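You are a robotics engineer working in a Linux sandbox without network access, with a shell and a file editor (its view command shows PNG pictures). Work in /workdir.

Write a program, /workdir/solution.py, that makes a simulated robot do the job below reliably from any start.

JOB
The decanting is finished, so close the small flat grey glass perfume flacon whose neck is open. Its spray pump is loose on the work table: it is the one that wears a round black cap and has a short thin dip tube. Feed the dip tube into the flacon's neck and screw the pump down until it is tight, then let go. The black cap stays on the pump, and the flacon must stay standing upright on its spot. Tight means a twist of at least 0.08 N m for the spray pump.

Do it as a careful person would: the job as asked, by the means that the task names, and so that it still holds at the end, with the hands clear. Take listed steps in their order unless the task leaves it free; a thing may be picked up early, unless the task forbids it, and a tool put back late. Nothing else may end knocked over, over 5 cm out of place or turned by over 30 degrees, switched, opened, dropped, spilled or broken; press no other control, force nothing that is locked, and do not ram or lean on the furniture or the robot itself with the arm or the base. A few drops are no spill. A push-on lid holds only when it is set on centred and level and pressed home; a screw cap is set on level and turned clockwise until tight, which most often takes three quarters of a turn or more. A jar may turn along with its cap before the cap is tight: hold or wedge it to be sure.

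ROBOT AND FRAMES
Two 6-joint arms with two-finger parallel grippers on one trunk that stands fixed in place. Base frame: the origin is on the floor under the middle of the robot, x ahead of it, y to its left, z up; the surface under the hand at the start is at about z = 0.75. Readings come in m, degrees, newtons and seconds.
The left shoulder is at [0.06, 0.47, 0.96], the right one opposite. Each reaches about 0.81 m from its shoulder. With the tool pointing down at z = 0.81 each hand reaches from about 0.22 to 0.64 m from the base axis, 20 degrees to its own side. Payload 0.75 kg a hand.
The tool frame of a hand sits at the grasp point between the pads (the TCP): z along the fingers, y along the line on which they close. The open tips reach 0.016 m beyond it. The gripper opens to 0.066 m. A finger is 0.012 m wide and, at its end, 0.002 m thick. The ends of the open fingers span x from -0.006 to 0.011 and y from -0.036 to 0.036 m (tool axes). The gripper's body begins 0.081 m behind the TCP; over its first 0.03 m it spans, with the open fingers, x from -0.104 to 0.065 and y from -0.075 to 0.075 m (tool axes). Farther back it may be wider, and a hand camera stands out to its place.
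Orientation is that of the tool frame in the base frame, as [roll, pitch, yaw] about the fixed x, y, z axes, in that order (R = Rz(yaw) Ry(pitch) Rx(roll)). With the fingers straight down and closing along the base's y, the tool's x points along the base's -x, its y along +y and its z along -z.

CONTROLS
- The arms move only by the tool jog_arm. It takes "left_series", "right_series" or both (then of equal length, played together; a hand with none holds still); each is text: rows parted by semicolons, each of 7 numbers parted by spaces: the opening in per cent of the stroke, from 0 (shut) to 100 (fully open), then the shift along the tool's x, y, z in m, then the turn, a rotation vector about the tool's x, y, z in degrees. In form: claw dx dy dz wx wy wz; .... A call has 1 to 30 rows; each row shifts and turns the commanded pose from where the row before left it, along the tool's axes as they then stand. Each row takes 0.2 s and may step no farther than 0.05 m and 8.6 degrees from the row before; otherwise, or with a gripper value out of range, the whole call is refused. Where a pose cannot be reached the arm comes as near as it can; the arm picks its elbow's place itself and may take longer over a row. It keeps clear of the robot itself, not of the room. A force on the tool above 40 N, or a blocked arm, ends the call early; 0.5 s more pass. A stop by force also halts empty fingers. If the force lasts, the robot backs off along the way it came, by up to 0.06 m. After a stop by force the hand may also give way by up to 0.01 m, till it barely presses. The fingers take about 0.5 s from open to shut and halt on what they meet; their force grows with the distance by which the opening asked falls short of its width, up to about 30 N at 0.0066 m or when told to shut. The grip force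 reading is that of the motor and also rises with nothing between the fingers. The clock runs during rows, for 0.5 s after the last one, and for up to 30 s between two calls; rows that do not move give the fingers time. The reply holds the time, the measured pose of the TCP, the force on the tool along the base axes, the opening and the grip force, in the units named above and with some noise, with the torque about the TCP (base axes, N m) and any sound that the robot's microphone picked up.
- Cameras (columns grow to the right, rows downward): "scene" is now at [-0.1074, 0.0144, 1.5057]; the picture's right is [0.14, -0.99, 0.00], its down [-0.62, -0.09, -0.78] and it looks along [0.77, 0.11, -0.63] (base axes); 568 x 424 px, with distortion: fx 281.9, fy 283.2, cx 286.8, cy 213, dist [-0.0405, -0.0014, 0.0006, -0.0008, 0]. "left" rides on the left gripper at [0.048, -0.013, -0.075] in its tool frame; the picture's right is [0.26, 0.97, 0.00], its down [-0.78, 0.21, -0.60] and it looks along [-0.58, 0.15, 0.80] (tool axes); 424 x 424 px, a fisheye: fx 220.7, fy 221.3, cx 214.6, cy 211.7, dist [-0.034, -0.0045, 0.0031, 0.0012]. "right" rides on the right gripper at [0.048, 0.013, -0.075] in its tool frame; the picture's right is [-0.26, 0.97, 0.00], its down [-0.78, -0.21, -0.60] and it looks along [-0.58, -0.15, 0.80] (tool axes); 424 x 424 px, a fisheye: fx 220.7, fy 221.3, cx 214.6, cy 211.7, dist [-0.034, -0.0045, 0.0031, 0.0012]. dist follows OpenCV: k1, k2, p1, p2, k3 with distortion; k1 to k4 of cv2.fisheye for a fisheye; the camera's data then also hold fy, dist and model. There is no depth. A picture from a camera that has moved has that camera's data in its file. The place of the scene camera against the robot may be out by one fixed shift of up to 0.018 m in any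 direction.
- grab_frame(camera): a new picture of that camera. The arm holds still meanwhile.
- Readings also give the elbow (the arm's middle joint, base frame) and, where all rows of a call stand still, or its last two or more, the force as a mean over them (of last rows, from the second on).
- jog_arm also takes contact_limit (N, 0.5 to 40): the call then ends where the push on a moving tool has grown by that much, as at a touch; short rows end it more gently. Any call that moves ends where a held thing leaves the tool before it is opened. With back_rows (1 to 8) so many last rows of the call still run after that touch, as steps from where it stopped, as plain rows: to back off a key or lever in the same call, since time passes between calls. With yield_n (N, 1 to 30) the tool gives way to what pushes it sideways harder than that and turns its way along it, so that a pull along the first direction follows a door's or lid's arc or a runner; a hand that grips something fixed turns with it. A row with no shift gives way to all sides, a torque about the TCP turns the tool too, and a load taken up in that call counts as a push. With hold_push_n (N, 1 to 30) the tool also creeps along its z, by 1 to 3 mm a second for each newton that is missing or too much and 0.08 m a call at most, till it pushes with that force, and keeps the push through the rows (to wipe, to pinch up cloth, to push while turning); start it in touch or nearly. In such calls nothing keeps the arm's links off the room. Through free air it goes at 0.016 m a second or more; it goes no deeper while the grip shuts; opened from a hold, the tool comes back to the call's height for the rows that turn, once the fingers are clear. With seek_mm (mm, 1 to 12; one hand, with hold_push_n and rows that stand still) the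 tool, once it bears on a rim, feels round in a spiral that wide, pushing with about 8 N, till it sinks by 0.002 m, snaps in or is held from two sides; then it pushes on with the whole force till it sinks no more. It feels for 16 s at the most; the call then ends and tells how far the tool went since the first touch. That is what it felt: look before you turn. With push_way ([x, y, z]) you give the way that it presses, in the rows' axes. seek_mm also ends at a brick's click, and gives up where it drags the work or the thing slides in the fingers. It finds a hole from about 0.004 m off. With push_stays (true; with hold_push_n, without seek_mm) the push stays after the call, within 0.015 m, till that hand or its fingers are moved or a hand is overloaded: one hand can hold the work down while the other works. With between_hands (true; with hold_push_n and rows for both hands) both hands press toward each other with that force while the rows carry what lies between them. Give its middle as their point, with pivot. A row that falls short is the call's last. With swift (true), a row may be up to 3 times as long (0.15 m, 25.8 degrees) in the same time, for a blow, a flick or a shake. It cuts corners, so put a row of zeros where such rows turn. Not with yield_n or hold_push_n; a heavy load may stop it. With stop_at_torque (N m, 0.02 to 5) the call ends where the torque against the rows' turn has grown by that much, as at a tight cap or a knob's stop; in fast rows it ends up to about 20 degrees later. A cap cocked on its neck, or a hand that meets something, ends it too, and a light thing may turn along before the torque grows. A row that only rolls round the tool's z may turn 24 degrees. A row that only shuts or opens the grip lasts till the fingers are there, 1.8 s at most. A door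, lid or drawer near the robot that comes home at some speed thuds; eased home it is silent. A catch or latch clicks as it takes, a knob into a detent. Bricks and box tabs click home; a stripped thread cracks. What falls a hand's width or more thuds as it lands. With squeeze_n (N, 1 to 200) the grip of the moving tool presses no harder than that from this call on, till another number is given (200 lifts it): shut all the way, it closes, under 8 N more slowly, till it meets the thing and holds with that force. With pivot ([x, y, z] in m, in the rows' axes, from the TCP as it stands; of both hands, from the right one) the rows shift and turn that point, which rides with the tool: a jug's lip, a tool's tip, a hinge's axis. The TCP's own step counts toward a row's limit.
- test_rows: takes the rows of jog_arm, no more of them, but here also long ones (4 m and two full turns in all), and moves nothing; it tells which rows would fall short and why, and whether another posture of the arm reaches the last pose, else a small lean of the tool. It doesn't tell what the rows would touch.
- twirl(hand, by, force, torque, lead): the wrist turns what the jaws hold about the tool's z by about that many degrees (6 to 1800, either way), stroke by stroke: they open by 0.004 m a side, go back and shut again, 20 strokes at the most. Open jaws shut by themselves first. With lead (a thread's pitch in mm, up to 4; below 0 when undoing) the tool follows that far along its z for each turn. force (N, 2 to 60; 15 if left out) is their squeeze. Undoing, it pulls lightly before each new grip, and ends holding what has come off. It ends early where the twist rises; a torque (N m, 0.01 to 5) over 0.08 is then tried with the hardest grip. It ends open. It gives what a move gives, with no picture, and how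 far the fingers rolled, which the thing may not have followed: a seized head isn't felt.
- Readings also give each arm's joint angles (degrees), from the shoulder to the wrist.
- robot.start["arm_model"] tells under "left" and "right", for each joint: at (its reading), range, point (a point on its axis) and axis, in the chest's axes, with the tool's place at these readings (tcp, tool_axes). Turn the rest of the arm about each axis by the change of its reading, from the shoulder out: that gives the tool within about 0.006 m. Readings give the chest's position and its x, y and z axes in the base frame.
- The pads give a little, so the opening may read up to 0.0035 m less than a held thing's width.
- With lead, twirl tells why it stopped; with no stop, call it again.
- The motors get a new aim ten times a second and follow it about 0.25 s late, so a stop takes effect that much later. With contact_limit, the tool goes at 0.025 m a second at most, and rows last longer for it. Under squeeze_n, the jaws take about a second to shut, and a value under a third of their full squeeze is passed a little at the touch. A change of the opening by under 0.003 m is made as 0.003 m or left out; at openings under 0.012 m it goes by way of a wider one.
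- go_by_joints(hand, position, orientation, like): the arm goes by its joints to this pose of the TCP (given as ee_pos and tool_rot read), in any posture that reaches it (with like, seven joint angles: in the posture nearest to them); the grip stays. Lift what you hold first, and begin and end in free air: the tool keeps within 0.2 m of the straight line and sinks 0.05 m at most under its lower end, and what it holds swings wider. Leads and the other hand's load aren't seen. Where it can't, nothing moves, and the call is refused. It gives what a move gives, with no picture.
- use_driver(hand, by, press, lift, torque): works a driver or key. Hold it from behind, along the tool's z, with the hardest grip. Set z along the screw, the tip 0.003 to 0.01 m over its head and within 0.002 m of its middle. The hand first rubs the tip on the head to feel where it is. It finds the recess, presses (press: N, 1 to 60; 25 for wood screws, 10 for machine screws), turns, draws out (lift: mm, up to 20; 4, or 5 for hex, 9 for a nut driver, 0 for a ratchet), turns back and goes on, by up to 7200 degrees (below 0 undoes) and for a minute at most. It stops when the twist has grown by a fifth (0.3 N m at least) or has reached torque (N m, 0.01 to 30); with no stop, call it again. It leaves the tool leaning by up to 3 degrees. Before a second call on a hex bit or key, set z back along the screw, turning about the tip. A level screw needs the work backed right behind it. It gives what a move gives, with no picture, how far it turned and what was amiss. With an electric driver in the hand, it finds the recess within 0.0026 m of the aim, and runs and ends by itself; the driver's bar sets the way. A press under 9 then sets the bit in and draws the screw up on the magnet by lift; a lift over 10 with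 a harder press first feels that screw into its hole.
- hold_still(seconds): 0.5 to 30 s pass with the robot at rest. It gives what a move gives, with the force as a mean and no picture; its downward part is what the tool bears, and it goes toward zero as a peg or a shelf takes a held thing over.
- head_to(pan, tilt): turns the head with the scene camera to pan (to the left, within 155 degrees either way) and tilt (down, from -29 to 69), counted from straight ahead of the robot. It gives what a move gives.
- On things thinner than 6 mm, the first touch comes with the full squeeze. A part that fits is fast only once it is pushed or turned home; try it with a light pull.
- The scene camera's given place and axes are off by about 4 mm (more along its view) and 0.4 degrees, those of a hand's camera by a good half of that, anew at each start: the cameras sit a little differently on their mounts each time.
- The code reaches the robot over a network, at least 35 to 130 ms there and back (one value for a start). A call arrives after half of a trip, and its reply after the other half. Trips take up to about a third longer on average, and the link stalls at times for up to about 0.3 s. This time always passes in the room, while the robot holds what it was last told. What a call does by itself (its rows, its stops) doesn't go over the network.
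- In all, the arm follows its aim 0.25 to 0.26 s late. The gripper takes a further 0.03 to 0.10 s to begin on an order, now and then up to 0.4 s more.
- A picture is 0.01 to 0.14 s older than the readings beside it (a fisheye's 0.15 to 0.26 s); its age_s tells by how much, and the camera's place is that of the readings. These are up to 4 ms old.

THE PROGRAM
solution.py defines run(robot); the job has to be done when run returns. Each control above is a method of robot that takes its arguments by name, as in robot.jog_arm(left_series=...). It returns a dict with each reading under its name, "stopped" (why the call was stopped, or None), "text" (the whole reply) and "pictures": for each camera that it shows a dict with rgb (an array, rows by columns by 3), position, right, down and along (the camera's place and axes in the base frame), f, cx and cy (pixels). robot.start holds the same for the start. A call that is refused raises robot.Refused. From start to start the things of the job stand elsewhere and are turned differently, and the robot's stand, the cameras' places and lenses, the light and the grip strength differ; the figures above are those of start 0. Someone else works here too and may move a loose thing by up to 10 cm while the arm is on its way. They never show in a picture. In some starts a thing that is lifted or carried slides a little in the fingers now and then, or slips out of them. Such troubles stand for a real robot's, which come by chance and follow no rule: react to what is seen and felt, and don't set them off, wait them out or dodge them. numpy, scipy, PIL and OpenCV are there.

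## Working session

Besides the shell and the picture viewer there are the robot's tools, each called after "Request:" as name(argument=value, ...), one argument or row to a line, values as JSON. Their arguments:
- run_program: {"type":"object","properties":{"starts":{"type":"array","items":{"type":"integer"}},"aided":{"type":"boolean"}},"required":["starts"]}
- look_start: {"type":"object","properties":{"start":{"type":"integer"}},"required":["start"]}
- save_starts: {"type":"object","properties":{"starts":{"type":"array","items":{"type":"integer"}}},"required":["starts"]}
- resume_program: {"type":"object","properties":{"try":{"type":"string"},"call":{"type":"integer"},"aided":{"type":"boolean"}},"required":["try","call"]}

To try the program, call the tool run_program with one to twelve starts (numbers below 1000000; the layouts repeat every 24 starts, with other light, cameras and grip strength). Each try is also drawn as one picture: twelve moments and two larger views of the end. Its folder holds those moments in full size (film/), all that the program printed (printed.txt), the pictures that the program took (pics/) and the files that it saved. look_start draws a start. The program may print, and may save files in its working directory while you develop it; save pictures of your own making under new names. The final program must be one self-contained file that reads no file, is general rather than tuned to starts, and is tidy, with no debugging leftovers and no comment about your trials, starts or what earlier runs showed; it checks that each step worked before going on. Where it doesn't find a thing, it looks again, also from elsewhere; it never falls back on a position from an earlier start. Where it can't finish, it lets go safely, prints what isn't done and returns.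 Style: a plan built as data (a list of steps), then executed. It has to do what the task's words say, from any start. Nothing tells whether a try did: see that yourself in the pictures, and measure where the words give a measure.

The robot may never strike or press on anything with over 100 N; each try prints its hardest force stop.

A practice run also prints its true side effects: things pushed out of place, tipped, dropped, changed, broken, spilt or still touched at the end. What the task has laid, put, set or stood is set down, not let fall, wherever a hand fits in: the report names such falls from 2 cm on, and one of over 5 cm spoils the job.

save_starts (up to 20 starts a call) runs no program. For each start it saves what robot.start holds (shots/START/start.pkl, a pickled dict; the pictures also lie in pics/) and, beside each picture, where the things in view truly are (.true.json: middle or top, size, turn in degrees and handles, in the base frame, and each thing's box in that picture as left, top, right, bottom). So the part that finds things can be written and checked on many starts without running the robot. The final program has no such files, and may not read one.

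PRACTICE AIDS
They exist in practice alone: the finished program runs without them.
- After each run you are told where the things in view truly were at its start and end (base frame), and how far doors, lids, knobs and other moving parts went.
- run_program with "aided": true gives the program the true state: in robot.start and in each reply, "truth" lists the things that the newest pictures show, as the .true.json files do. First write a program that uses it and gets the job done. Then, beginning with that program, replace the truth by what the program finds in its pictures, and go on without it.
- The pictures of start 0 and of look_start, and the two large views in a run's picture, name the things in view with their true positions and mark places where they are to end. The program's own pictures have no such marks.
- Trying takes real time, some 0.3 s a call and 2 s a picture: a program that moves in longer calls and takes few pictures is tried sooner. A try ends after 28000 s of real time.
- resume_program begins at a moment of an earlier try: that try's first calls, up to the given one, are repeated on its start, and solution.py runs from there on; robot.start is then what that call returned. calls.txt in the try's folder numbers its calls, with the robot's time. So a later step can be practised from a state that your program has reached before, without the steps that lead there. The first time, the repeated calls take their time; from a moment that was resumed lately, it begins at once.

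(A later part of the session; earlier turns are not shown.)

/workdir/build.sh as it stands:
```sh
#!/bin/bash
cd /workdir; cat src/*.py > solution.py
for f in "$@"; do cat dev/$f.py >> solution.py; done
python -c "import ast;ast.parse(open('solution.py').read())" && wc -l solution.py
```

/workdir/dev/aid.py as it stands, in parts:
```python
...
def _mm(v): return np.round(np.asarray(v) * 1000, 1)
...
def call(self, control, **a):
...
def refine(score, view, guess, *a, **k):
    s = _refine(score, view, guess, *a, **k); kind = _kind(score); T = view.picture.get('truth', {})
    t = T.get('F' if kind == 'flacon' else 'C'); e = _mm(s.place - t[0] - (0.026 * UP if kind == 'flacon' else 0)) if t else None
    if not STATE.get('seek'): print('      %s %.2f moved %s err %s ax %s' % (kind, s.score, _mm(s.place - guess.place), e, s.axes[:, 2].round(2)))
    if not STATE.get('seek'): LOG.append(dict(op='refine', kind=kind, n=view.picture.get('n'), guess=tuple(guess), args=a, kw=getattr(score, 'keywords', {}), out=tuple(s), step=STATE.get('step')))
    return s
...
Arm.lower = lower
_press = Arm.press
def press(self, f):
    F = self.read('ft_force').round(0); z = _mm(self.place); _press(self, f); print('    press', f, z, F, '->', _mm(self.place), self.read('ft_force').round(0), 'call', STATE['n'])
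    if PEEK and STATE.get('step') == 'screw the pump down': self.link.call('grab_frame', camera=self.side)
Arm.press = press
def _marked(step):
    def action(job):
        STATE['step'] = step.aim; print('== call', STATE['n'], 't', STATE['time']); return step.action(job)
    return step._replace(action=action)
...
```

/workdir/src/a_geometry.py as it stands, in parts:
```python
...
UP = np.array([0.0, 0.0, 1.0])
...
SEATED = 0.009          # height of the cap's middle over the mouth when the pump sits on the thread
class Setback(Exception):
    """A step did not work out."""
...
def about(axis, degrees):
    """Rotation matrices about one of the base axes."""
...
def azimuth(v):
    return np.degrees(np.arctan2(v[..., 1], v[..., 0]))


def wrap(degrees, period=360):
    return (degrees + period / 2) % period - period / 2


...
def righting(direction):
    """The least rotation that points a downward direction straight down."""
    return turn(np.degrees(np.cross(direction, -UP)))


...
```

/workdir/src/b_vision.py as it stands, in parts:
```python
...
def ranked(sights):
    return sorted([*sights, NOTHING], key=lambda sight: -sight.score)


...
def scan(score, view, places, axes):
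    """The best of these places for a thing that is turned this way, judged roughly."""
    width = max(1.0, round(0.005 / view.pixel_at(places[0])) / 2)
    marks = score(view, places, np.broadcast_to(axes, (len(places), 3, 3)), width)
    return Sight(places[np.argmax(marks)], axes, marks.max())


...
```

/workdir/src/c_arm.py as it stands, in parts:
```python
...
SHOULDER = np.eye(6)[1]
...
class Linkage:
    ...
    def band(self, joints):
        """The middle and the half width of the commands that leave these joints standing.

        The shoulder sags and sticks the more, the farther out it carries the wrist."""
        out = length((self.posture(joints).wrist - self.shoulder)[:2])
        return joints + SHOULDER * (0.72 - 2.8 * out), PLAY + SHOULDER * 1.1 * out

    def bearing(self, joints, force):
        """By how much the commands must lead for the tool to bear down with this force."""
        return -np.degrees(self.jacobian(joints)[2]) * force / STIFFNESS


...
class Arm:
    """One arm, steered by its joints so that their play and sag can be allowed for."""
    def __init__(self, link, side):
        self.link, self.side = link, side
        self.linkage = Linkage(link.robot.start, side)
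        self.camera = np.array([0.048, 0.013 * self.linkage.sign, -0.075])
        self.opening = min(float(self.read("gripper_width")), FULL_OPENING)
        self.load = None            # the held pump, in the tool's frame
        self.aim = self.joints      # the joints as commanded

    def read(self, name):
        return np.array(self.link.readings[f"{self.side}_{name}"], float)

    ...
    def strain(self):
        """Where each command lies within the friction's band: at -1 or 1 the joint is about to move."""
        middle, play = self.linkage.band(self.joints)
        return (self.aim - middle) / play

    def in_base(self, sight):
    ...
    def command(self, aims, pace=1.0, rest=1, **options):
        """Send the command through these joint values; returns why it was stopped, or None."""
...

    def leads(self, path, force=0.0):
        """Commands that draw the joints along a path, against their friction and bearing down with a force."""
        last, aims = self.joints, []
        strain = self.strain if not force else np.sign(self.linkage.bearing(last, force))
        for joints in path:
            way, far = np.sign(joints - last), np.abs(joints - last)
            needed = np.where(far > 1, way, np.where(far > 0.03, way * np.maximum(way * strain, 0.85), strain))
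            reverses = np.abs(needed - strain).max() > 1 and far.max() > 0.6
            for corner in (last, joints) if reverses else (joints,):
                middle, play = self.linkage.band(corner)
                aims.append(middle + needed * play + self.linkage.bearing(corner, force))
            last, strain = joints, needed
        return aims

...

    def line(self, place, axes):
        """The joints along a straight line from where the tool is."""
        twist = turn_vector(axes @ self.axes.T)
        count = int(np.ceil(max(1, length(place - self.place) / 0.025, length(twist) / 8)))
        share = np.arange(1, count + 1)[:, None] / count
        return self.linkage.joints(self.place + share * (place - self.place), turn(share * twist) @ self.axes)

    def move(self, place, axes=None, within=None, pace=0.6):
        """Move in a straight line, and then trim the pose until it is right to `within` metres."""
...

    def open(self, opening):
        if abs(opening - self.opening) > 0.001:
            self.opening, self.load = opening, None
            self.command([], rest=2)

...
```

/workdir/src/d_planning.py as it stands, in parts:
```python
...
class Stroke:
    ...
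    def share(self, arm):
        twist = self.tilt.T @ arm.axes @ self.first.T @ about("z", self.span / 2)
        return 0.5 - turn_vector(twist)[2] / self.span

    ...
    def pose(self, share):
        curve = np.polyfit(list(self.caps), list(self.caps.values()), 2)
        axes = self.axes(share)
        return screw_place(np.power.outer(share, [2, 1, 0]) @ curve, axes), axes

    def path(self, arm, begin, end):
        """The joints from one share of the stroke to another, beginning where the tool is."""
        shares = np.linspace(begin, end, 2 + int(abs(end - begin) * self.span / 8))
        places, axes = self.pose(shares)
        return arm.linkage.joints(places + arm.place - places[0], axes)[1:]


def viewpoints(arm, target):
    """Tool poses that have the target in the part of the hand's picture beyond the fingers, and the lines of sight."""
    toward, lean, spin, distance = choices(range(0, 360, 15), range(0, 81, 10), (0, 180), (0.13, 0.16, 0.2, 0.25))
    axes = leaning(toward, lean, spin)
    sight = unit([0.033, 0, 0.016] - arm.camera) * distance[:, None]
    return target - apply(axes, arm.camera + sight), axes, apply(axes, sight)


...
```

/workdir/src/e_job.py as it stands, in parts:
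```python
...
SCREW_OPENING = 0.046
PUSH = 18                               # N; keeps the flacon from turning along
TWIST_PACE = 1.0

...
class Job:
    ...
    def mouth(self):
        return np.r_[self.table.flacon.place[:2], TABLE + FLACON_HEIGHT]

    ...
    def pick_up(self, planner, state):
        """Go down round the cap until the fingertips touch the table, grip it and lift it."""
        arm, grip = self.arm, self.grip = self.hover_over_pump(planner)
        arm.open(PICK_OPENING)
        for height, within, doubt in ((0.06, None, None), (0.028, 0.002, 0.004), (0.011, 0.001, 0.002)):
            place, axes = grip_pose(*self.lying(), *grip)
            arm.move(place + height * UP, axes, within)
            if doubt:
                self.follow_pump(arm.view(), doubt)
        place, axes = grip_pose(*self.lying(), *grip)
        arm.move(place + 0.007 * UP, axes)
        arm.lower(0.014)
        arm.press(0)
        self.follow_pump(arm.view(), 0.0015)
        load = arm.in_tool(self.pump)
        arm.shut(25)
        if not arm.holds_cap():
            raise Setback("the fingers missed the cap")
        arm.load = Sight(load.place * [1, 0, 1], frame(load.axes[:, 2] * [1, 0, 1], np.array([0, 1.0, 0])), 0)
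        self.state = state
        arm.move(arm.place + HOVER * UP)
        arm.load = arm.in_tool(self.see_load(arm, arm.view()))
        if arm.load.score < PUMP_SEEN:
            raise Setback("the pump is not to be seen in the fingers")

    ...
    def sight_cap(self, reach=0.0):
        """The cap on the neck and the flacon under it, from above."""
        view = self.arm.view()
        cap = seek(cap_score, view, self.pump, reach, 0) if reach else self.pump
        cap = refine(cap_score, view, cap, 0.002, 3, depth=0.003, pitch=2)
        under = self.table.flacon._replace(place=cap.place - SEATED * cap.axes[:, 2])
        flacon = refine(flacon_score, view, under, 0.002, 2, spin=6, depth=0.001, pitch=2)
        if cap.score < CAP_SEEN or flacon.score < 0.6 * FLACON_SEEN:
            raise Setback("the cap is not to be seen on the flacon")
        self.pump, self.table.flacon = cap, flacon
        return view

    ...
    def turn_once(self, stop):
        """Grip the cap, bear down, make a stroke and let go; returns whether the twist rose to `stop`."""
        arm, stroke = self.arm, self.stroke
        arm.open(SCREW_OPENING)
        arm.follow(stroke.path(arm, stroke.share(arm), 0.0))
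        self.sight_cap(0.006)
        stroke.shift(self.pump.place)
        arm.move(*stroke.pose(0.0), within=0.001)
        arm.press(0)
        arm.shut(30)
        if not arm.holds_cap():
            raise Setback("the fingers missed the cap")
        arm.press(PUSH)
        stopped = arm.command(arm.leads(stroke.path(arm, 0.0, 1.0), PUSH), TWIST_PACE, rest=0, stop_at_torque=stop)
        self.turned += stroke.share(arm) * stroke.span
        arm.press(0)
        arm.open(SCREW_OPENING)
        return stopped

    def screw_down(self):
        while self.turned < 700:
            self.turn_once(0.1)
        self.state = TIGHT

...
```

```bash
cd /workdir && cat runs/027_start26/debug.txt | cut -c1-170
```

```text
dict_keys(['stopped', 'text', 'time', 'left_ee_pos', 'left_tool_rot', 'left_ft_force', 'left_ft_torque', 'left_gripper_width', 'left_grip_force', 'left_joint angles', 'le
left strain [ 0.0713 -1.6452  0.0026 -0.1707  1.794   2.186 ]
right strain [ 0.2891 -1.5281 -1.5325  0.6058  1.1612  0.8551]
    move left to [324.8  -3.2 885. ] miss [-1.6  1.3 -8.1] F [ 8. -8. -8.] call 1
bring the fingers round the cap
== call 1 t 160.4
    plan_stroke ('right', 150, array([ 0., -0., -1.]), array([ 0.71, -0.71,  0.  ]))
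  [5 t=170] right C[291 -74 811] y-33 t0 F[291 -74 776] y-40 t0
      seek cap 0.74 moved [-10.    6.8  -5.5] err [-6.   2.8 -5.5] ax [ 0.03 -0.03  1.  ]
      cap 0.74 moved [ 0.   0.1 -0.3] err [-5.9  2.9 -5.8] ax [ 0.04 -0.04  1.  ]
      flacon 0.70 moved [-0.2 -1.1  5. ] err [-6.4  2.1 -0.7] ax [ 0.07 -0.06  1.  ]
    move right to [285.6 -70.2 852.2] miss [-0.6 -0.8 -0.2] F [ 5.  8. -6.] call 10
  [11 t=176] right C[291 -74 811] y-33 t0 F[291 -74 776] y-40 t0
      seek cap 0.74 moved [ 2.1 -2.8  2.1] err [-3.9  0.2 -3.6] ax [ 0.04 -0.03  1.  ]
      cap 0.74 moved [-0. -0. -0.] err [-3.9  0.2 -3.7] ax [ 0.04 -0.03  1.  ]
      flacon 0.68 moved [ 0.1 -2.4  2.5] err [-4.1 -1.9 -1.2] ax [ 0.08 -0.12  0.99]
    move right to [287.6 -73.  819.3] miss [-0.4 -0.7 -1.3] F [ 3.  5. -7.] call 15
    move right to [287.6 -73.  819.3] miss [0.1 1.7 0.6] F [ 5. 10. -6.] call 16
  [17 t=182] right C[291 -74 811] y-33 t0 F[291 -74 776] y-40 t0
      seek cap 0.69 moved [ 1.3 -1.1  2.2] err [-2.5 -0.9 -1.4] ax [ 0.03 -0.04  1.  ]
      cap 0.69 moved [-0.1 -0.   0.1] err [-2.6 -1.  -1.3] ax [ 0.03 -0.04  1.  ]
      flacon 0.68 moved [-2.3 -3.5  1.4] err [-5.1 -4.1  0.1] ax [ 0.02 -0.16  0.99]
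    learn lean -2.6 tilt [1.9 1.7 0. ]
    move right to [289.6 -75.5 821.6] miss [ 0.6 -0.8 -0.1] F [ 0. -1. -8.] call 19
  [20 t=187] right C[291 -74 811] y-33 t0 F[291 -74 776] y-40 t0
      seek cap 0.72 moved [ 1.8 -0.3 -0.1] err [-0.8 -1.2 -1.4] ax [ 0.03 -0.02  1.  ]
      cap 0.72 moved [ 0.  0. -0.] err [-0.7 -1.2 -1.5] ax [ 0.04 -0.02  1.  ]
      flacon 0.64 moved [-0.8  1.4  1.3] err [-1.9  0.4 -0.2] ax [ 0.06 -0.03  1.  ]
    learn lean -0.2 tilt [1.4 2.2 0. ]
    move right to [289.9 -74.7 821.6] miss [-0.  -1.1 -0.3] F [ 5. 11. -7.] call 25
  [26 t=196] right C[291 -74 811] y-33 t0 F[291 -74 776] y-40 t0
      seek cap 0.80 moved [-2.7  0.5 -0.8] err [-3.4 -0.8 -2.2] ax [ 0.03 -0.01  1.  ]
      cap 0.80 moved [-0.1  0.1 -0.2] err [-3.5 -0.6 -2.4] ax [ 0.03 -0.01  1.  ]
      flacon 0.68 moved [ 2.2 -1.3  1.1] err [-1.5 -1.8 -1.3] ax [ 0.04 -0.    1.  ]
    learn lean -1.1 tilt [1.4 2.2 0. ]
screw the pump down
== call 26 t 196.4
  [29 t=199] right C[291 -74 811] y-33 t0 F[291 -74 776] y-40 t0
      seek cap 0.83 moved [ 0.3 -0.2 -0.1] err [-3.2 -0.9 -2.5] ax [ 0.03 -0.01  1.  ]
      cap 0.83 moved [-0.  0. -0.] err [-3.2 -0.8 -2.6] ax [ 0.03 -0.    1.  ]
      flacon 0.69 moved [ 1.1 -1.1  1.9] err [-2.4 -1.9 -0.6] ax [ 0.01 -0.    1.  ]
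    move right to [287.4 -74.3 820.5] miss [-0.2 -0.1  0.3] F [ 2.  3. -8.] call 34
    press 0 [287.2 -74.4 820.8] [ 2.  3. -8.] -> [287.1 -74.3 820.8] [2. 4. 3.] call 35
  [36 t=205] right C[291 -74 811] y-33 t0 F[291 -74 776] y-40 t0
    shut ('right', 0.0202, array([ 0.2867, -0.0744,  0.8207]), array([-1.7, -2.6,  1.5]))
    press 18 [286.7 -74.4 820.7] [-2. -3.  2.] -> [287.1 -74.1 818.6] [ 5.  8. 24.] call 38
  [39 t=207] right C[291 -74 811] y-30 t0 F[291 -74 776] y-40 t0
    press 0 [292.5 -77.1 816.2] [-1. -4. 20.] -> [292.4 -77.  816.4] [4. 3. 9.] call 41
  [42 t=213] right C[290 -75 810] y-178 t0 F[290 -75 776] y-40 t0
    turn_once turned 150 None
  [45 t=219] right C[290 -75 810] y-178 t0 F[290 -75 776] y-40 t0
      seek cap 0.81 moved [-0.7 -1.7 -0.7] err [-2.9 -1.6 -2.3] ax [ 0.03 -0.    1.  ]
      cap 0.81 moved [-0.  0. -0.] err [-2.9 -1.6 -2.3] ax [ 0.03 -0.    1.  ]
      flacon 0.64 moved [ 1.2 -1.2  3.5] err [-1.9 -2.8  0.1] ax [ 0.01 -0.    1.  ]
    move right to [286.7 -76.1 819.7] miss [-0.  -0.6 -0.4] F [ 5.  7. -7.] call 47
    press 0 [286.7 -76.7 819.3] [ 5.  7. -7.] -> [286.5 -77.  818.7] [2. 3. 4.] call 48
  [49 t=222] right C[290 -75 810] y-178 t0 F[290 -75 776] y-40 t0
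    shut ('right', 0.0201, array([ 0.2863, -0.077 ,  0.8185]), array([-1.3, -0.1,  3.4]))
    press 18 [286.3 -77.  818.5] [-1. -0.  3.] -> [286.8 -77.  816.5] [ 5.  9. 24.] call 51
  [52 t=224] right C[289 -76 810] y-178 t0 F[289 -76 776] y-39 t0
    press 0 [289.8 -78.4 815.2] [-5. -8. 21.] -> [289.7 -78.3 815.4] [-3. -6.  5.] call 54
  [55 t=231] right C[289 -76 809] y32 t0 F[289 -76 776] y-39 t0
    turn_once turned 300 None
  [58 t=237] right C[289 -76 809] y32 t0 F[289 -76 776] y-39 t0
      seek cap 0.82 moved [-1.  -1.5 -0.9] err [-2.9 -2.1 -2.2] ax [ 0.03 -0.    1.  ]
      cap 0.82 moved [-0. -0. -0.] err [-2.9 -2.1 -2.3] ax [ 0.03 -0.01  1.  ]
      flacon 0.64 moved [ 0.5 -0.3  0.5] err [-2.7 -2.3 -3.8] ax [-0.02 -0.02  1.  ]
    move right to [285.7 -77.6 818.8] miss [-0.3 -0.4 -0.7] F [ 2.  5. -7.] call 63
    press 0 [285.4 -78.  818.1] [ 2.  5. -7.] -> [284.4 -80.7 816. ] [4. 5. 2.] call 64
  [65 t=243] right C[289 -76 809] y32 t0 F[289 -76 776] y-39 t0
    shut ('right', 0.0201, array([ 0.2843, -0.0808,  0.8157]), array([1.8, 5.5, 2.6]))
    press 18 [284.3 -80.8 815.7] [2. 6. 3.] -> [284.3 -82.  812.6] [ 7. 11. 22.] call 67
  [68 t=245] right C[286 -81 809] y33 t0 F[286 -81 776] y-39 t0
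    press 0 [286.5 -85.5 812.4] [-5. -3. 10.] -> [286.5 -85.4 812.4] [-2. -2.  5.] call 70
  [71 t=251] right C[287 -84 809] y-116 t1 F[287 -84 776] y-85 t0
    turn_once turned 449 None
  [74 t=257] right C[282 -83 809] y-109 t0 F[282 -83 776] y-77 t0
      seek cap 0.83 moved [-6.9 -6.5 -0.1] err [-2.8 -1.6 -2.4] ax [ 0.02 -0.01  1.  ]
      cap 0.83 moved [-0.  0. -0.] err [-2.8 -1.6 -2.5] ax [ 0.01 -0.01  1.  ]
      flacon 0.41 moved [-2.9 -1.2 -1.1] err [-5.8 -2.7 -5.5] ax [0.12 0.   0.99]
    move right to [278.8 -84.1 818.6] miss [ 0.6 -0.4  0.6] F [ 6. 10. -5.] call 78
    press 0 [279.4 -84.5 819.2] [ 6. 10. -5.] -> [278.3 -87.4 817.2] [3. 7. 0.] call 79
  [80 t=262] right C[282 -83 809] y-109 t0 F[282 -83 776] y-77 t0
    shut ('right', 0.0201, array([ 0.2787, -0.088 ,  0.8171]), array([1.1, 4.5, 1. ]))
    press 18 [278.7 -88.  817.1] [1. 4. 1.] -> [280.3 -89.6 815. ] [ 4.  9. 19.] call 82
  [83 t=264] right C[280 -87 809] y-113 t1 F[280 -87 776] y-81 t1
    press 0 [279.3 -88.6 812.5] [-5. -2. 20.] -> [279.2 -88.4 812.6] [-2. -3.  7.] call 85
  [86 t=271] right C[282 -87 809] y100 t0 F[282 -87 776] y-83 t0
    turn_once turned 598 None
  [89 t=277] right C[273 -88 809] y114 t0 F[273 -88 776] y-69 t0
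      seek cap 0.80 moved [-9.4 -5.1  0.2] err [-3.2 -1.6 -2.3] ax [ 0.01 -0.01  1.  ]
      cap 0.80 moved [-0.  0. -0.] err [-3.2 -1.6 -2.3] ax [ 0.01 -0.01  1.  ]
      flacon 0.51 moved [ 2.2 -0.5  2.9] err [-1.1 -2.  -1.4] ax [ 0.08 -0.02  1.  ]
    move right to [269.4 -89.1 818.7] miss [-1.4 -1.8 -1.4] F [-0. -0. -7.] call 94
    press 0 [268.  -90.9 817.3] [-0. -0. -7.] -> [267.5 -93.7 814.8] [3. 7. 1.] call 95
  [96 t=283] right C[273 -88 809] y114 t0 F[273 -88 776] y-69 t0
    shut ('right', 0.0202, array([ 0.2669, -0.0944,  0.8142]), array([2.7, 6.1, 0.8]))
    press 18 [266.9 -94.4 814.2] [3. 6. 1.] -> [268.  -96.9 812.5] [ 1.  0. 22.] call 98
  [99 t=285] right C[269 -95 808] y115 t0 F[269 -95 776] y-69 t0
    press 0 [ 271.  -101.6  811.8] [-3. -3.  6.] -> [ 271.1 -101.5  811.8] [-1.  0.  8.] call 101
  [102 t=292] right C[ 273 -100  809] y-28 t1 F[ 273 -100  776] y-126 t0
    turn_once turned 747 None
let go and check the closed flacon
== call 103 t 292.8
    move right to [ 274.7 -102.7  881.4] miss [ 0.6 -3.1 -9.1] F [  0.   2. -10.] call 104
  [105 t=294] right C[ 273 -100  809] y-28 t0 F[ 273 -100  776] y-126 t0
      seek cap 0.73 moved [-0.6 -9.7 -1.9] err [-3.8  0.7 -4.2] ax [ 0.02 -0.02  1.  ]
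      cap 0.73 moved [ 0.1 -0.1 -0.6] err [-3.7  0.6 -4.8] ax [ 0.03 -0.02  1.  ]
      flacon 0.45 moved [5.5 9.  1.3] err [ 1.6  9.8 -5.5] ax [0.14 0.05 0.99]
done: the pump is tight on the flacon
```

```bash
cd /workdir && python - <<'EOF'
p='src/c_arm.py'; s=open(p).read()
s=s.replace('''        self.aim = self.joints      # the joints as commanded
''','''        self.aim = self.joints      # the joints as commanded
        self.bias = np.zeros(6)     # how far the friction's band has been found to be off
''')
s=s.replace('''        middle, play = self.linkage.band(self.joints)
        return (self.aim - middle) / play
''','''        middle, play = self.linkage.band(self.joints)
        return (self.aim - middle - self.bias) / play
''')
a=s.index('    def leads(self'); b=s.index('    def line(self')
s=s[:a]+'''    def lead(self, joints, strain, force=0.0):
        """The command that strains these joints so against their friction and bears down with a force."""
        middle, play = self.linkage.band(joints)
        return middle + self.bias + strain * play + self.linkage.bearing(joints, force)

    def follow(self, path, pace=1.0):
        """Draw the joints along a path, taking up their play wherever they reverse."""
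        last, strain, aims = self.joints, self.strain, []
        for joints in path:
            way, far = np.sign(joints - last), np.abs(joints - last)
            needed = np.where(far > 1, way, np.where(far > 0.03, way * np.maximum(way * strain, 0.85), strain))
            if np.abs(needed - strain).max() > 1 and far.max() > 0.6:
                aims.append(self.lead(last, needed))
            aims.append(self.lead(joints, needed))
            last, strain = joints, needed
        stopped = self.command(aims, pace)
        if stopped:
            raise Setback(f"the {self.side} arm was stopped: {stopped}")
        self.bias += 0.35 * (far > 1) * np.clip(last - self.joints, -1, 1)

    def bear_along(self, path, force, pace=1.0, **options):
        """Follow a path while bearing down with about this force; returns why it was stopped, or None."""
        path = np.array([self.joints, *path])
        speed = np.gradient(path, axis=0) if len(path) > 1 else np.zeros((1, 6))
        loaded, moving = np.sign(self.linkage.bearing(path[0], force)), np.clip(np.abs(speed) / 0.15 - 0.5, 0, 1)
        strains = moving * np.sign(speed) + (1 - moving) * loaded
        return self.command([self.lead(*pair, force) for pair in zip(path, strains)], pace, **options)

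    def relax(self):
        """Take the push off the tool without moving it."""
        self.command([self.lead(self.joints, np.clip(self.strain, -0.6, 0.6) * (1 - SHOULDER))])

'''+s[b:]
a=s.index('    def press(self'); b=s.index('    def open(self')
s=s[:a]+s[b:]
open(p,'w').write(s)

p='src/e_job.py'; s=open(p).read()
s=s.replace('arm.press(0)','arm.relax()')
s=s.replace('''        arm.follow(stroke.path(arm, stroke.share(arm), 0.0))
        self.sight_cap(0.006)
''','''        arm.move(*stroke.pose(0.0), pace=1.0)
        self.sight_cap(0.008)
''')
s=s.replace('''        arm.press(PUSH)
        stopped = arm.command(arm.leads(stroke.path(arm, 0.0, 1.0), PUSH), TWIST_PACE, rest=0, stop_at_torque=stop)
        self.turned += stroke.share(arm) * stroke.span
        arm.relax()
        arm.open(SCREW_OPENING)
''','''        arm.bear_along([], PUSH)
        stopped = arm.bear_along(stroke.path(arm), PUSH, TWIST_PACE, rest=0, swift=True, stop_at_torque=stop)
        self.turned += stroke.share(arm) * stroke.span
        arm.relax()
        arm.open(SCREW_OPENING)
        arm.move(arm.place + 0.006 * UP)
''')
s=s.replace('TWIST_PACE = 1.0','TWIST_PACE = 1.4')
s=s.replace('''        under = self.table.flacon._replace(place=cap.place - SEATED * cap.axes[:, 2])
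        flacon = refine(flacon_score, view, under, 0.002, 2, spin=6, depth=0.001, pitch=2)
''','''        mouth, tilt = cap.place - SEATED * cap.axes[:, 2], righting(-cap.axes[:, 2]).T
        under = ranked(scan(flacon_score, view, mouth[None], tilt @ axes) for axes in about("z", range(0, 180, 8)))[0]
        flacon = refine(flacon_score, view, under, 0.002, 2, spin=4, depth=0.001, pitch=2)
''')
s=s.replace('while self.turned < 700:','for _ in range(8 if self.stroke.span < 130 else 5):')
open(p,'w').write(s)

p='src/d_planning.py'; s=open(p).read()
a=s.index('    def path(self, arm, begin'); b=s.index('def viewpoints(')
s=s[:a]+'''    def path(self, arm):
        """The joints along the stroke, beginning where the tool is."""
        places, axes = self.pose(np.linspace(0, 1, 1 + round(self.span / 11)))
        joints = arm.linkage.joints(places, axes)
        return joints[1:] - joints[0] + arm.joints


'''+s[b:]
open(p,'w').write(s)

p='dev/aid.py'; s=open(p).read()
a=s.index('_press = Arm.press'); b=s.index('def _marked')
s=s[:a]+'''def _pushy(name):
    f = getattr(Arm, name)
    def g(self, *a, **k):
        F = self.read('ft_force').round(0); z = _mm(self.place); r = f(self, *a, **k); print('   ', name, z, F, '->', _mm(self.place), self.read('ft_force').round(0), 'strain', self.strain.round(1), 'call', STATE['n'])
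        if PEEK and name == 'bear_along': self.link.call('grab_frame', camera=self.side)
        return r
    setattr(Arm, name, g)
_pushy('relax'); _pushy('bear_along')
'''+s[b:]
s=s.replace("print('      %s %.2f moved %s err %s ax %s' % (kind, s.score, _mm(s.place - guess.place), e, s.axes[:, 2].round(2)))","print('      %s %.2f moved %s err %s ax %s' % (kind, s.score, _mm(s.place - guess.place), e, s.axes[:, 2].round(2)), 'yaw %.0f' % wrap(azimuth(s.axes[:, 0]) - t[1], 180) if t and kind == 'flacon' else '')")
open(p,'w').write(s)
EOF
./build.sh aid
```

```text
1482 solution.py
```

Request:
run_program(
  starts=[24,30,47],
  aided=true,
)

```text
start 24: the program ran to its end; ended at 235 s after 198 calls; force stops 0; side effects: none; picture: runs/028_start24/film.png
truly, at the start (base frame, m): small perfume flacon middle [0.462, -0.038, 0.776], turned -108.0 degrees; round flacon cap middle [0.524, -0.03, 0.76], turned -114.0 degrees; test tube middle [0.652, 0.092, 0.832], turned 90.0 degrees; test tube middle [0.653, 0.117, 0.832], turned 90.0 degrees; test tube middle [0.65, 0.067, 0.832], turned 90.0 degrees; test tube middle [0.648, 0.042, 0.832], turned 90.0 degrees; test tube middle [0.646, 0.017, 0.832], turned 90.0 degrees; toner cap middle [0.651, -0.314, 0.918], turned 178.0 degrees; flacon cap middle [0.633, -0.121, 0.764], turned 84.0 degrees; flacon cap middle [0.629, -0.229, 0.764], turned 93.0 degrees; white wiping cloth middle [0.525, 0.37, 0.754], its own corners [[0.588, 0.313, 0.754], [0.571, 0.442, 0.754], [0.462, 0.427, 0.754], [0.48, 0.298, 0.755]], 100% lying open; test tube rack middle [0.663, 0.054, 0.786], turned 86.0 degrees; large storage basket middle [0.526, 0.432, 0.83], turned 89.0 degrees; toner bottle middle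 [0.651, -0.314, 0.835], turned 178.0 degrees; dropper cap middle [0.696, -0.051, 0.806], turned 125.0 degrees; sample cap middle [0.683, -0.289, 0.815], turned 90.0 degrees
truly, at the end (base frame, m): small perfume flacon middle [0.464, -0.037, 0.776], turned -109.0 degrees; round flacon cap middle [0.464, -0.037, 0.811], turned -64.0 degrees; test tube middle [0.646, 0.017, 0.832], turned 90.0 degrees; flacon cap middle [0.633, -0.121, 0.764], turned 84.0 degrees; test tube middle [0.648, 0.042, 0.832], turned 90.0 degrees; test tube middle [0.65, 0.067, 0.832], turned 90.0 degrees; test tube rack middle [0.663, 0.054, 0.786], turned 86.0 degrees; wide sample cap middle [0.677, 0.04, 0.82], turned 90.0 degrees; test tube middle [0.652, 0.092, 0.832], turned 90.0 degrees; gold-capped sample vial middle [0.677, 0.04, 0.787], turned 90.0 degrees; dropper cap middle [0.696, -0.051, 0.806], turned 125.0 degrees; dropper bottle middle [0.696, -0.051, 0.785], turned 125.0 degrees; test tube middle [0.653, 0.117, 0.832], turned 90.0 degrees; dropper cap middle [0.716, -0.016, 0.804], turned 120.0 degrees; black perfume flacon middle [0.686, -0.127, 0.764], turned 84.0 degrees; dropper bottle middle [0.716, -0.016, 0.783], turned 120.0 degrees
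truly, parts that move: silver button slides from 0 (shut) to 3 (open) mm: -0 at the start, -0 to -0 on the way, -0 at the end
not done: the pump is loose on the neck

start 30: the program ran to its end; ended at 329 s after 268 calls; force stops 0; side effects: none; picture: runs/028_start30/film.png
truly, at the start (base frame, m): small perfume flacon middle [0.457, 0.043, 0.776], turned -78.0 degrees; toner cap middle [0.601, -0.214, 0.918], turned 178.0 degrees; test tube middle [0.602, 0.192, 0.832], turned 90.0 degrees; test tube middle [0.603, 0.217, 0.832], turned 90.0 degrees; test tube middle [0.6, 0.167, 0.832], turned 90.0 degrees; test tube middle [0.598, 0.142, 0.832], turned 90.0 degrees; round flacon cap middle [0.495, 0.095, 0.76], turned 66.0 degrees; test tube middle [0.596, 0.117, 0.832], turned 90.0 degrees; square sample cap middle [0.631, 0.19, 0.842], turned 86.0 degrees; square sample cap middle [0.632, 0.215, 0.838], turned 98.0 degrees; toner bottle middle [0.601, -0.214, 0.835], turned 178.0 degrees; flacon cap middle [0.579, -0.129, 0.764], turned 93.0 degrees; test tube rack middle [0.613, 0.154, 0.786], turned 86.0 degrees; sample cap middle [0.633, -0.189, 0.815], turned 90.0 degrees; flacon cap middle [0.583, -0.021, 0.764], turned 84.0 degrees; white-capped sample tube middle [0.633, -0.189, 0.781], turned 90.0 degrees
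truly, at the end (base frame, m): small perfume flacon middle [0.456, 0.043, 0.776], turned -168.0 degrees; lettered box lid middle [0.472, -0.454, 0.778], turned 91.0 degrees; large storage basket middle [0.476, 0.532, 0.83], turned 89.0 degrees; flat gift box middle [0.472, -0.454, 0.77], turned 91.0 degrees; toner cap middle [0.601, -0.214, 0.918], turned 178.0 degrees; sample cap middle [0.49, 0.6, 0.818], turned 90.0 degrees; test tube middle [0.603, 0.217, 0.832], turned 90.0 degrees; slim glass vial middle [0.63, 0.396, 0.819], turned 88.0 degrees; toner bottle middle [0.601, -0.214, 0.835], turned 178.0 degrees; test tube middle [0.602, 0.192, 0.832], turned 90.0 degrees; slim glass vial middle [0.631, 0.414, 0.819], turned 88.0 degrees; slim glass vial middle [0.633, 0.433, 0.819], turned 88.0 degrees; test tube middle [0.6, 0.167, 0.832], turned 90.0 degrees; square sample cap middle [0.632, 0.215, 0.838], turned 98.0 degrees; round flacon cap middle [0.456, 0.043, 0.809], turned -147.0 degrees; square sample cap middle [0.631, 0.19, 0.842], turned 86.0 degrees
done: the pump is tight on the flacon

start 47: the program ran to its end; ended at 262 s after 215 calls; force stops 1, the hardest at 40 N; side effects: none; picture: runs/028_start47/film.png
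truly, at the start (base frame, m): small perfume flacon middle [0.512, 0.004, 0.776], turned -107.0 degrees; round flacon cap middle [0.474, 0.07, 0.76], turned -114.0 degrees; test tube middle [0.6, 0.167, 0.832], turned 90.0 degrees; test tube middle [0.598, 0.142, 0.832], turned 90.0 degrees; test tube middle [0.602, 0.192, 0.832], turned 90.0 degrees; toner cap middle [0.601, -0.214, 0.918], turned 178.0 degrees; test tube middle [0.596, 0.117, 0.832], turned 90.0 degrees; test tube middle [0.603, 0.217, 0.832], turned 90.0 degrees; test tube rack middle [0.613, 0.154, 0.786], turned 86.0 degrees; toner bottle middle [0.601, -0.214, 0.835], turned 178.0 degrees; flacon cap middle [0.579, -0.129, 0.764], turned 93.0 degrees; flacon cap middle [0.583, -0.021, 0.764], turned 84.0 degrees; dropper cap middle [0.646, 0.049, 0.806], turned 125.0 degrees
truly, at the end (base frame, m): small perfume flacon middle [0.497, 0.007, 0.776], turned -122.0 degrees; round flacon cap middle [0.497, 0.007, 0.811], turned 151.0 degrees; flacon cap middle [0.583, -0.021, 0.764], turned 84.0 degrees; black perfume flacon middle [0.636, -0.027, 0.764], turned 84.0 degrees; dropper cap middle [0.646, 0.049, 0.806], turned 125.0 degrees; dropper bottle middle [0.646, 0.049, 0.785], turned 125.0 degrees; test tube middle [0.596, 0.117, 0.832], turned 90.0 degrees; flacon cap middle [0.579, -0.129, 0.764], turned 93.0 degrees; test tube middle [0.598, 0.142, 0.832], turned 90.0 degrees; dropper cap middle [0.666, 0.084, 0.804], turned 120.0 degrees; dropper bottle middle [0.666, 0.084, 0.783], turned 120.0 degrees; gold-capped sample vial middle [0.627, 0.14, 0.787], turned 90.0 degrees; wide sample cap middle [0.627, 0.14, 0.82], turned 90.0 degrees; test tube rack middle [0.613, 0.154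, 0.786], turned 86.0 degrees; green perfume flacon middle [0.631, -0.126, 0.764], turned 93.0 degrees; test tube middle [0.6, 0.167, 0.832], turned 90.0 degrees
truly, parts that move: silver button slides from 0 (shut) to 3 (open) mm: -0 at the start, -0 to -0 on the way, -0 at the end
not done: the pump is loose on the neck
```

```bash
cd /workdir && sed -n '/^bring the fingers/,$p' runs/028_start30/debug.txt | grep -v "seek cap\|^    move\|shut" | cut -c1-150 | head -70
```

```text
bring the fingers round the cap
== call 143 t 161.7
    plan_stroke ('left', 120, array([ 0.27,  0.07, -0.96]), array([-0.93, -0.25, -0.28]))
  [147 t=171] left C[460  39 811] y90 t0 F[460  39 776] y-81 t0
      cap 0.81 moved [ 0.4 -0.4 -0.9] err [ 3.5  0.8 -9.8] ax [0.03 0.02 1.  ] 
      flacon 0.83 moved [-0.5  2.6  1.9] err [ 2.8  3.2 -7.9] ax [0.03 0.06 1.  ] yaw 1
  [149 t=172] left C[460  39 811] y90 t0 F[460  39 776] y-81 t0
      cap 0.81 moved [ 0. -0.  0.] err [ 5.   3.6 -7.4] ax [0.03 0.02 1.  ] 
      flacon 0.81 moved [-2.   1.2  3.1] err [ 2.7  4.7 -4.3] ax [0.   0.02 1.  ] yaw 2
  [152 t=175] left C[460  39 811] y90 t0 F[460  39 776] y-81 t0
      cap 0.64 moved [-0.1  0.1  0.2] err [ 5.8  4.8 -5.4] ax [0.01 0.05 1.  ] 
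      flacon 0.72 moved [-0.3  2.5  1.3] err [ 5.4  6.9 -4. ] ax [0.02 0.12 0.99] yaw -0
    learn lean 2.5 tilt [-2.   1.3  0. ]
  [154 t=178] left C[460  39 811] y90 t0 F[460  39 776] y-81 t0
      cap 0.82 moved [-0. -0.  0.] err [ 2.3  1.3 -0.1] ax [0.05 0.03 1.  ] 
      flacon 0.75 moved [ 0.4 -2.6 -4.4] err [ 2.3 -1.5 -4.5] ax [0.05 0.02 1.  ] yaw 4
    learn lean 2.7 tilt [-1.1  2.8  0. ]
  [156 t=183] left C[460  39 811] y90 t0 F[460  39 776] y-81 t0
      cap 0.65 moved [-0.2 -0.2  0.1] err [ 4.6  8.2 -6.2] ax [-0.01 -0.01  1.  ] 
      flacon 0.75 moved [-3.3 -2.1  2.3] err [ 1.4  6.1 -3.9] ax [-0.03 -0.06  1.  ] yaw 7
    learn lean -0.3 tilt [-1.2  2.7  0. ]
screw the pump down
== call 156 t 183.0
  [159 t=186] left C[460  39 811] y90 t0 F[460  39 776] y-81 t0
      cap 0.73 moved [-0.1 -0.   0.1] err [ 4.6  7.7 -5.1] ax [-0.02 -0.01  1.  ] 
      flacon 0.66 moved [-3.9 -1.2  2.6] err [ 0.9  6.6 -2.6] ax [-0.04 -0.03  1.  ] yaw 6
    relax [463.3  46.8 817.8] [ 1. -3. -7.] -> [463.6  46.7 818.2] [-7. 11. -4.] strain [-0.3  0.  -0.4 -0.2  0.5 -0.2] call 161
    bear_along [464.   46.7 818.6] [-8. 10.  1.] -> [463.8  46.9 818.2] [ 15. -18.  20.] strain [ 0.3  2.5  3.1  3.5  2.2 -1. ] call 163
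  [164 t=190] left C[460  38 811] y90 t0 F[460  38 776] y-81 t0
    bear_along [463.8  46.9 818.2] [ 15. -18.  20.] -> [462.7  42.8 822.4] [-16.  13.  14.] strain [-2.   2.6 -0.3 -1.4  3.8 -3.4] call 165
  [166 t=193] left C[459  38 810] y-30 t0 F[459  38 776] y-82 t0
    relax [462.7  42.8 822.4] [-16.  13.  14.] -> [462.4  42.4 822.4] [ 15. -13.   0.] strain [-1.2 -0.1  0.5  0.4 -0.8 -0.6] call 167
    turn_once turned 120 None
  [171 t=201] left C[459  38 810] y-30 t0 F[459  38 776] y-82 t0
      cap 0.66 moved [ 0.1  0.  -0.1] err [ 4.3  8.  -4.6] ax [-0.03 -0.01  1.  ] 
      flacon 0.74 moved [-3.2 -0.8  2.3] err [ 1.3  7.4 -3.3] ax [-0.04 -0.02  1.  ] yaw 6
    relax [462.5  46.7 817.5] [-3.  5. -8.] -> [462.9  46.7 817.9] [ 3. -4. -1.] strain [-0.6  0.   0.5 -0.1 -0.2  0.6] call 175
    bear_along [462.9  47.1 817.1] [ 2. -3.  0.] -> [462.8  47.6 816.3] [ 16. -20.  20.] strain [-0.   2.6  2.4  5.1  3.4 -2. ] call 177
  [178 t=207] left C[459  38 810] y-31 t0 F[459  38 776] y-82 t0
    bear_along [462.8  47.6 816.3] [ 16. -20.  20.] -> [460.7  43.3 820.3] [-17.  13.  14.] strain [-2.8  2.8 -0.7 -0.7  4.7 -3. ] call 179
  [180 t=211] left C[457  39 809] y-150 t0 F[457  39 776] y-83 t0
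    relax [460.7  43.3 820.3] [-17.  13.  14.] -> [460.   42.9 820.1] [-1.  1. -3.] strain [-1.6  0.  -0.6  0.8  0.6 -1.6] call 181
    turn_once turned 239 None
  [185 t=219] left C[457  39 809] y-150 t0 F[457  39 776] y-84 t0
      cap 0.64 moved [-0. -0.  0.] err [ 4.7  7.9 -5.3] ax [-0.04 -0.02  1.  ] 
      flacon 0.73 moved [-3.9 -1.1  3.2] err [ 1.1  7.  -4.2] ax [-0.04 -0.03  1.  ] yaw 8
    relax [460.9  46.9 815.9] [ 18. -25.  -3.] -> [460.1  47.8 813.8] [ 15. -18.  -1.] strain [-0.6 -0.  -0.5  0.6  1.2 -0.6] call 190
    bear_along [460.   47.9 813.8] [ 11. -13.   0.] -> [460.3  48.8 813.5] [ 17. -21.  18.] strain [ 0.6  2.7  1.9  4.4  4.4 -1. ] call 192
  [193 t=226] left C[457  39 809] y-151 t1 F[457  39 776] y-84 t0
    bear_along [460.3  48.8 813.5] [ 17. -21.  18.] -> [458.6  45.1 817.8] [-18.  14.  16.] strain [-2.4  2.6  0.1 -1.1  2.2 -4.6] call 194
  [195 t=229] left C[455  40 809] y91 t0 F[455  40 776] y-86 t0
    relax [458.6  45.1 817.8] [-18.  14.  16.] -> [458.3  45.  817.9] [ 12. -11.  -0.] strain [-0.6 -0.   0.1 -1.1  0.2  0.9] call 196
    turn_once turned 358 None
  [200 t=237] left C[455  40 809] y91 t0 F[455  40 776] y-87 t0
      cap 0.63 moved [ 0.   0.  -0.1] err [ 3.9  8.4 -5.5] ax [-0.04 -0.02  1.  ] 
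      flacon 0.76 moved [-2.8 -1.5  4.5] err [ 1.4  7.1 -3. ] ax [-0.02 -0.05  1.  ] yaw 6
    relax [458.2  48.5 816.2] [ 17. -21.  -5.] -> [457.5  49.  815.3] [-1.  1. -2.] strain [-0.6 -0.   0.3  0.1 -0.6 -0.1] call 202
    bear_along [457.6  48.8 815.7] [-4.  6.  0.] -> [457.8  49.2 815.3] [-6.  8. 17.] strain [ 0.1  2.3  4.6  4.5 -1.2 -0.5] call 204
  [205 t=243] left C[454  40 809] y91 t0 F[455  40 776] y-87 t0
    bear_along [457.8  49.2 815.3] [-6.  8. 17.] -> [457.9  45.1 819.8] [-14.  12.  15.] strain [-1.5  2.5  0.9  0.6  2.9 -4.6] call 206
  [207 t=247] left C[454  41 808] y-28 t0 F[454  41 776] y-91 t0
    relax [457.9  45.1 819.8] [-14.  12.  15.] -> [457.5  44.9 819.8] [ 4. -3. -1.] strain [-1.  -0.   0.8  1.   0.1 -0.1] call 208
    turn_once turned 478 None
  [212 t=255] left C[454  41 809] y-28 t0 F[454  41 776] y-91 t0
      cap 0.65 moved [-0. -0. -0.] err [ 4.1  7.7 -5.6] ax [-0.04 -0.02  1.  ] 
      flacon 0.67 moved [-1.1 -1.7  3.1] err [ 3.4  6.2 -4.5] ax [-0.   -0.1   0.99] yaw 9
    relax [456.8  47.9 815.4] [-8.  9.  2.] -> [456.5  48.1 815.4] [ 5. -6.  0.] strain [-0.7  0.   0.6  0.7 -1.   0.5] call 215
    bear_along [456.5  48.1 815.4] [ 3. -4.  0.] -> [456.3  49.3 815.2] [-4.  6. 17.] strain [ 0.2  2.5  3.   4.8  0.8 -0. ] call 217
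  [218 t=260] left C[454  41 808] y-28 t0 F[454  41 776] y-91 t0
    bear_along [456.3  49.3 815.2] [-4.  6. 17.] -> [456.9  46.3 819.8] [-16.  14.  14.] strain [-0.5  2.7 -0.1 -0.8  4.  -2.1] call 219
```

```bash
cd /workdir && for s in 24 47; do echo START $s; sed -n '/^bring the fingers/,$p' runs/028_start$s/debug.txt | cut -c1-150 | head -42; done
```

```text
START 24
bring the fingers round the cap
== call 185 t 216.8
    plan_stroke ('right', 90, array([ 0.  ,  0.28, -0.96]), array([-0.  , -0.96, -0.28]))
  [189 t=226] right C[464 -37 811] y-64 t0 F[464 -37 776] y-109 t0
      seek cap 0.69 moved [-6.5  5.5 -3.7] err [ 1.6  0.3 -3.7] ax [-0.01 -0.02  1.  ]
      cap 0.69 moved [-0.1 -0.1  0.2] err [ 1.5  0.2 -3.5] ax [-0.01 -0.03  1.  ] 
      flacon 0.90 moved [-2.5  1.9 -1.2] err [-0.9  2.4 -4.6] ax [-0.18  0.05  0.98] yaw 2
    move right to [457.6 -44.7 853.1] miss [ 0.9  1.1 -1.1] F [-17. -18.   1.] call 191
  [192 t=229] right C[464 -37 811] y-64 t0 F[464 -37 776] y-109 t0
      seek cap 0.58 moved [ 1.8 -0.1 -4.9] err [ 3.3  0.1 -8.4] ax [-0.06 -0.07  1.  ]
      cap 0.59 moved [ 0.3  0.2 -1.6] err [ 3.6  0.3 -9.9] ax [-0.1  -0.1   0.99] 
      flacon 0.62 moved [-2.4 -1.9  0.7] err [ 2.1 -0.7 -9.1] ax [-0.08  0.01  1.  ] yaw 6
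    move right to [466.5 -37.7 813. ] miss [ 0.2 -0.1 -0.4] F [-16. -17.   3.] call 193
    move right to [466.5 -37.7 813. ] miss [0.3 0.4 0.7] F [-3. -2. -7.] call 194
  [195 t=231] right C[464 -37 811] y-64 t0 F[464 -37 776] y-109 t0
      seek cap 0.62 moved [ 1.6 -1.2  1.7] err [ 5.2 -0.9 -8.3] ax [-0.16 -0.12  0.98]
      cap 0.62 moved [-0.2 -0.1  0.2] err [ 5.  -0.9 -8.1] ax [-0.19 -0.13  0.97] 
      flacon 0.44 moved [-3.  -4.3  0.3] err [ 3.7 -4.  -7.5] ax [-0.12 -0.21  0.97] yaw 12
    learn lean -0.7 tilt [0.6 0.4 0. ]
    move right to [467.5 -38.  814.9] miss [0.1 0.7 0.1] F [-17. -22.   2.] call 197
  [198 t=235] right C[464 -37 811] y-64 t0 F[464 -37 776] y-109 t0
      seek cap 0.58 moved [-0.3 -3.9 -2.3] err [  4.7  -4.9 -10.3] ax [-0.21  0.05  0.98]
      cap 0.58 moved [ 1.7 -0.5 -4. ] err [  6.4  -5.4 -14.3] ax [-0.25  0.09  0.97] 
      flacon 0.20 moved [-0.1  2.1 -1.6] err [  8.5  -4.  -15.6] ax [-0.31  0.1   0.95] yaw -78
setback: the cap is not to be seen on the flacon
not done: the pump is loose on the neck
START 47
bring the fingers round the cap
== call 163 t 181.4
    plan_stroke ('left', 70, array([ 0.64,  0.  , -0.77]), array([-0.77,  0.  , -0.64]))
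  [167 t=189] left C[511  -6 811] y-139 t0 F[511  -6 776] y-104 t0
      seek cap 0.66 moved [ 12.6 -20.2 -19.8] err [ 20.3  -5.9 -19.8] ax [-0. -0.  1.]
      cap 0.68 moved [ 4.  -2.6 -4.1] err [ 24.3  -8.5 -23.9] ax [-0.  0.  1.] 
      flacon 0.58 moved [ 2.4  5.6 -2.2] err [ 26.7  -3.  -26. ] ax [0.03 0.05 1.  ] yaw 1
    move left to [512.7   1.2 824.5] miss [0.4 0.6 0.4] F [-13.  15.   3.] call 168
  [169 t=192] left C[511  -6 811] y-139 t0 F[511  -6 776] y-104 t0
      seek cap 0.78 moved [-8.1  9.9 11.6] err [ 16.2   1.3 -12.3] ax [0.06 0.03 1.  ]
      cap 0.80 moved [-0.6  0.3  0.5] err [ 15.6   1.7 -11.8] ax [0.11 0.02 0.99] 
      flacon 0.56 moved [2.1 3.3 2.3] err [16.7  4.8 -9.4] ax [0.06 0.04 1.  ] yaw 2
    move left to [522.5  -1.5 809.8] miss [ 1.7 -0.1  0.8] F [-14.  14.   4.] call 170
    move left to [522.5  -1.5 809.8] miss [ 0.2 -0.9 -0.5] F [ 14. -17.  -6.] call 171
  [172 t=194] left C[511  -6 811] y-139 t0 F[511  -6 776] y-104 t0
      seek cap 0.89 moved [-6.   3.8  7.4] err [ 9.6  5.4 -4.4] ax [0.12 0.05 0.99]
      cap 0.89 moved [-0.  0.  0.] err [ 9.6  5.5 -4.4] ax [0.11 0.05 0.99] 
      flacon 0.44 moved [-1.1  0.1  6.8] err [7.5 5.1 2.5] ax [ 0.1  -0.    0.99] yaw -9
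    learn lean 5.4 tilt [-4.7  2.3  0. ]
    move left to [519.2   4.8 816.8] miss [-0.5 -0.7 -0.4] F [-16.  12.   3.] call 174
  [175 t=199] left C[511  -6 811] y-139 t0 F[511  -6 776] y-104 t0
      seek cap 0.86 moved [ 0.5 -7.   6.8] err [10.1 -1.6  2.5] ax [0.09 0.04 0.99]
      cap 0.86 moved [ 0.  -0.1 -0. ] err [10.1 -1.7  2.4] ax [0.09 0.04 1.  ] 
      flacon 0.53 moved [1.5 2.5 2.4] err [10.8  0.5  4.8] ax [0.06 0.06 1.  ] yaw -8
    learn lean 5.7 tilt [-3.8  4.3  0. ]
    move left to [516.7  -7.1 824.3] miss [ 0.5 -0.7  0.1] F [-15.  23.   3.] call 176
  [177 t=204] left C[511  -6 811] y-139 t0 F[511  -6 776] y-104 t0
      seek cap 0.65 moved [  0.5  10.2 -17.3] err [ 10.6   8.5 -14.9] ax [0.1  0.06 0.99]
      cap 0.66 moved [ 6.3  1.8 -6.7] err [ 16.9  10.3 -21.6] ax [0.15 0.11 0.98] 
      flacon 0.37 moved [ 0.2 -7.1  6. ] err [ 15.8   2.3 -15.4] ax [ 0.23 -0.03  0.97] yaw 19
    learn lean 4.1 tilt [-4.7  3.6  0. ]
screw the pump down
== call 177 t 204.2
    move left to [523.4   5.  800.2] miss [ 1.8 -1.7  8.4] F [ 14. -22.  -3.] call 179
  [180 t=207] left C[516  -4 813] y-139 t5 F[513  -5 778] y-104 t5
      seek cap 0.84 moved [-2.4 -1.  13.6] err [  9.5   7.4 -10. ] ax [0.13 0.05 0.99]
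      cap 0.84 moved [ 0.1  0.  -0.1] err [  9.6   7.4 -10.1] ax [0.12 0.05 0.99] 
      flacon 0.62 moved [-2.8 -1.9 -1.9] err [  8.6   6.  -11.8] ax [0.1  0.07 0.99] yaw 3
    move left to [521.1   4.  813.8] miss [0.1 0.3 0.5] F [ 6. -8. -5.] call 183
    relax [521.2   4.3 814.3] [ 6. -8. -5.] -> [521.6   3.8 814.4] [  7. -10.  -2.] strain [-0.5 -0.  -0.5  1.1  0.7 -1.7] call 184
    shut ('left', 0.018, array([0.5216, 0.004 , 0.8143]), array([ 5.3, -6.2, -0.6]))
    bear_along [521.6   4.  814.3] [ 5. -6. -1.] -> [521.    5.2 813.5] [ 15. -18.  18.] strain [ 0.2  2.8  3.   7.3  4.6 -1. ] call 186
```

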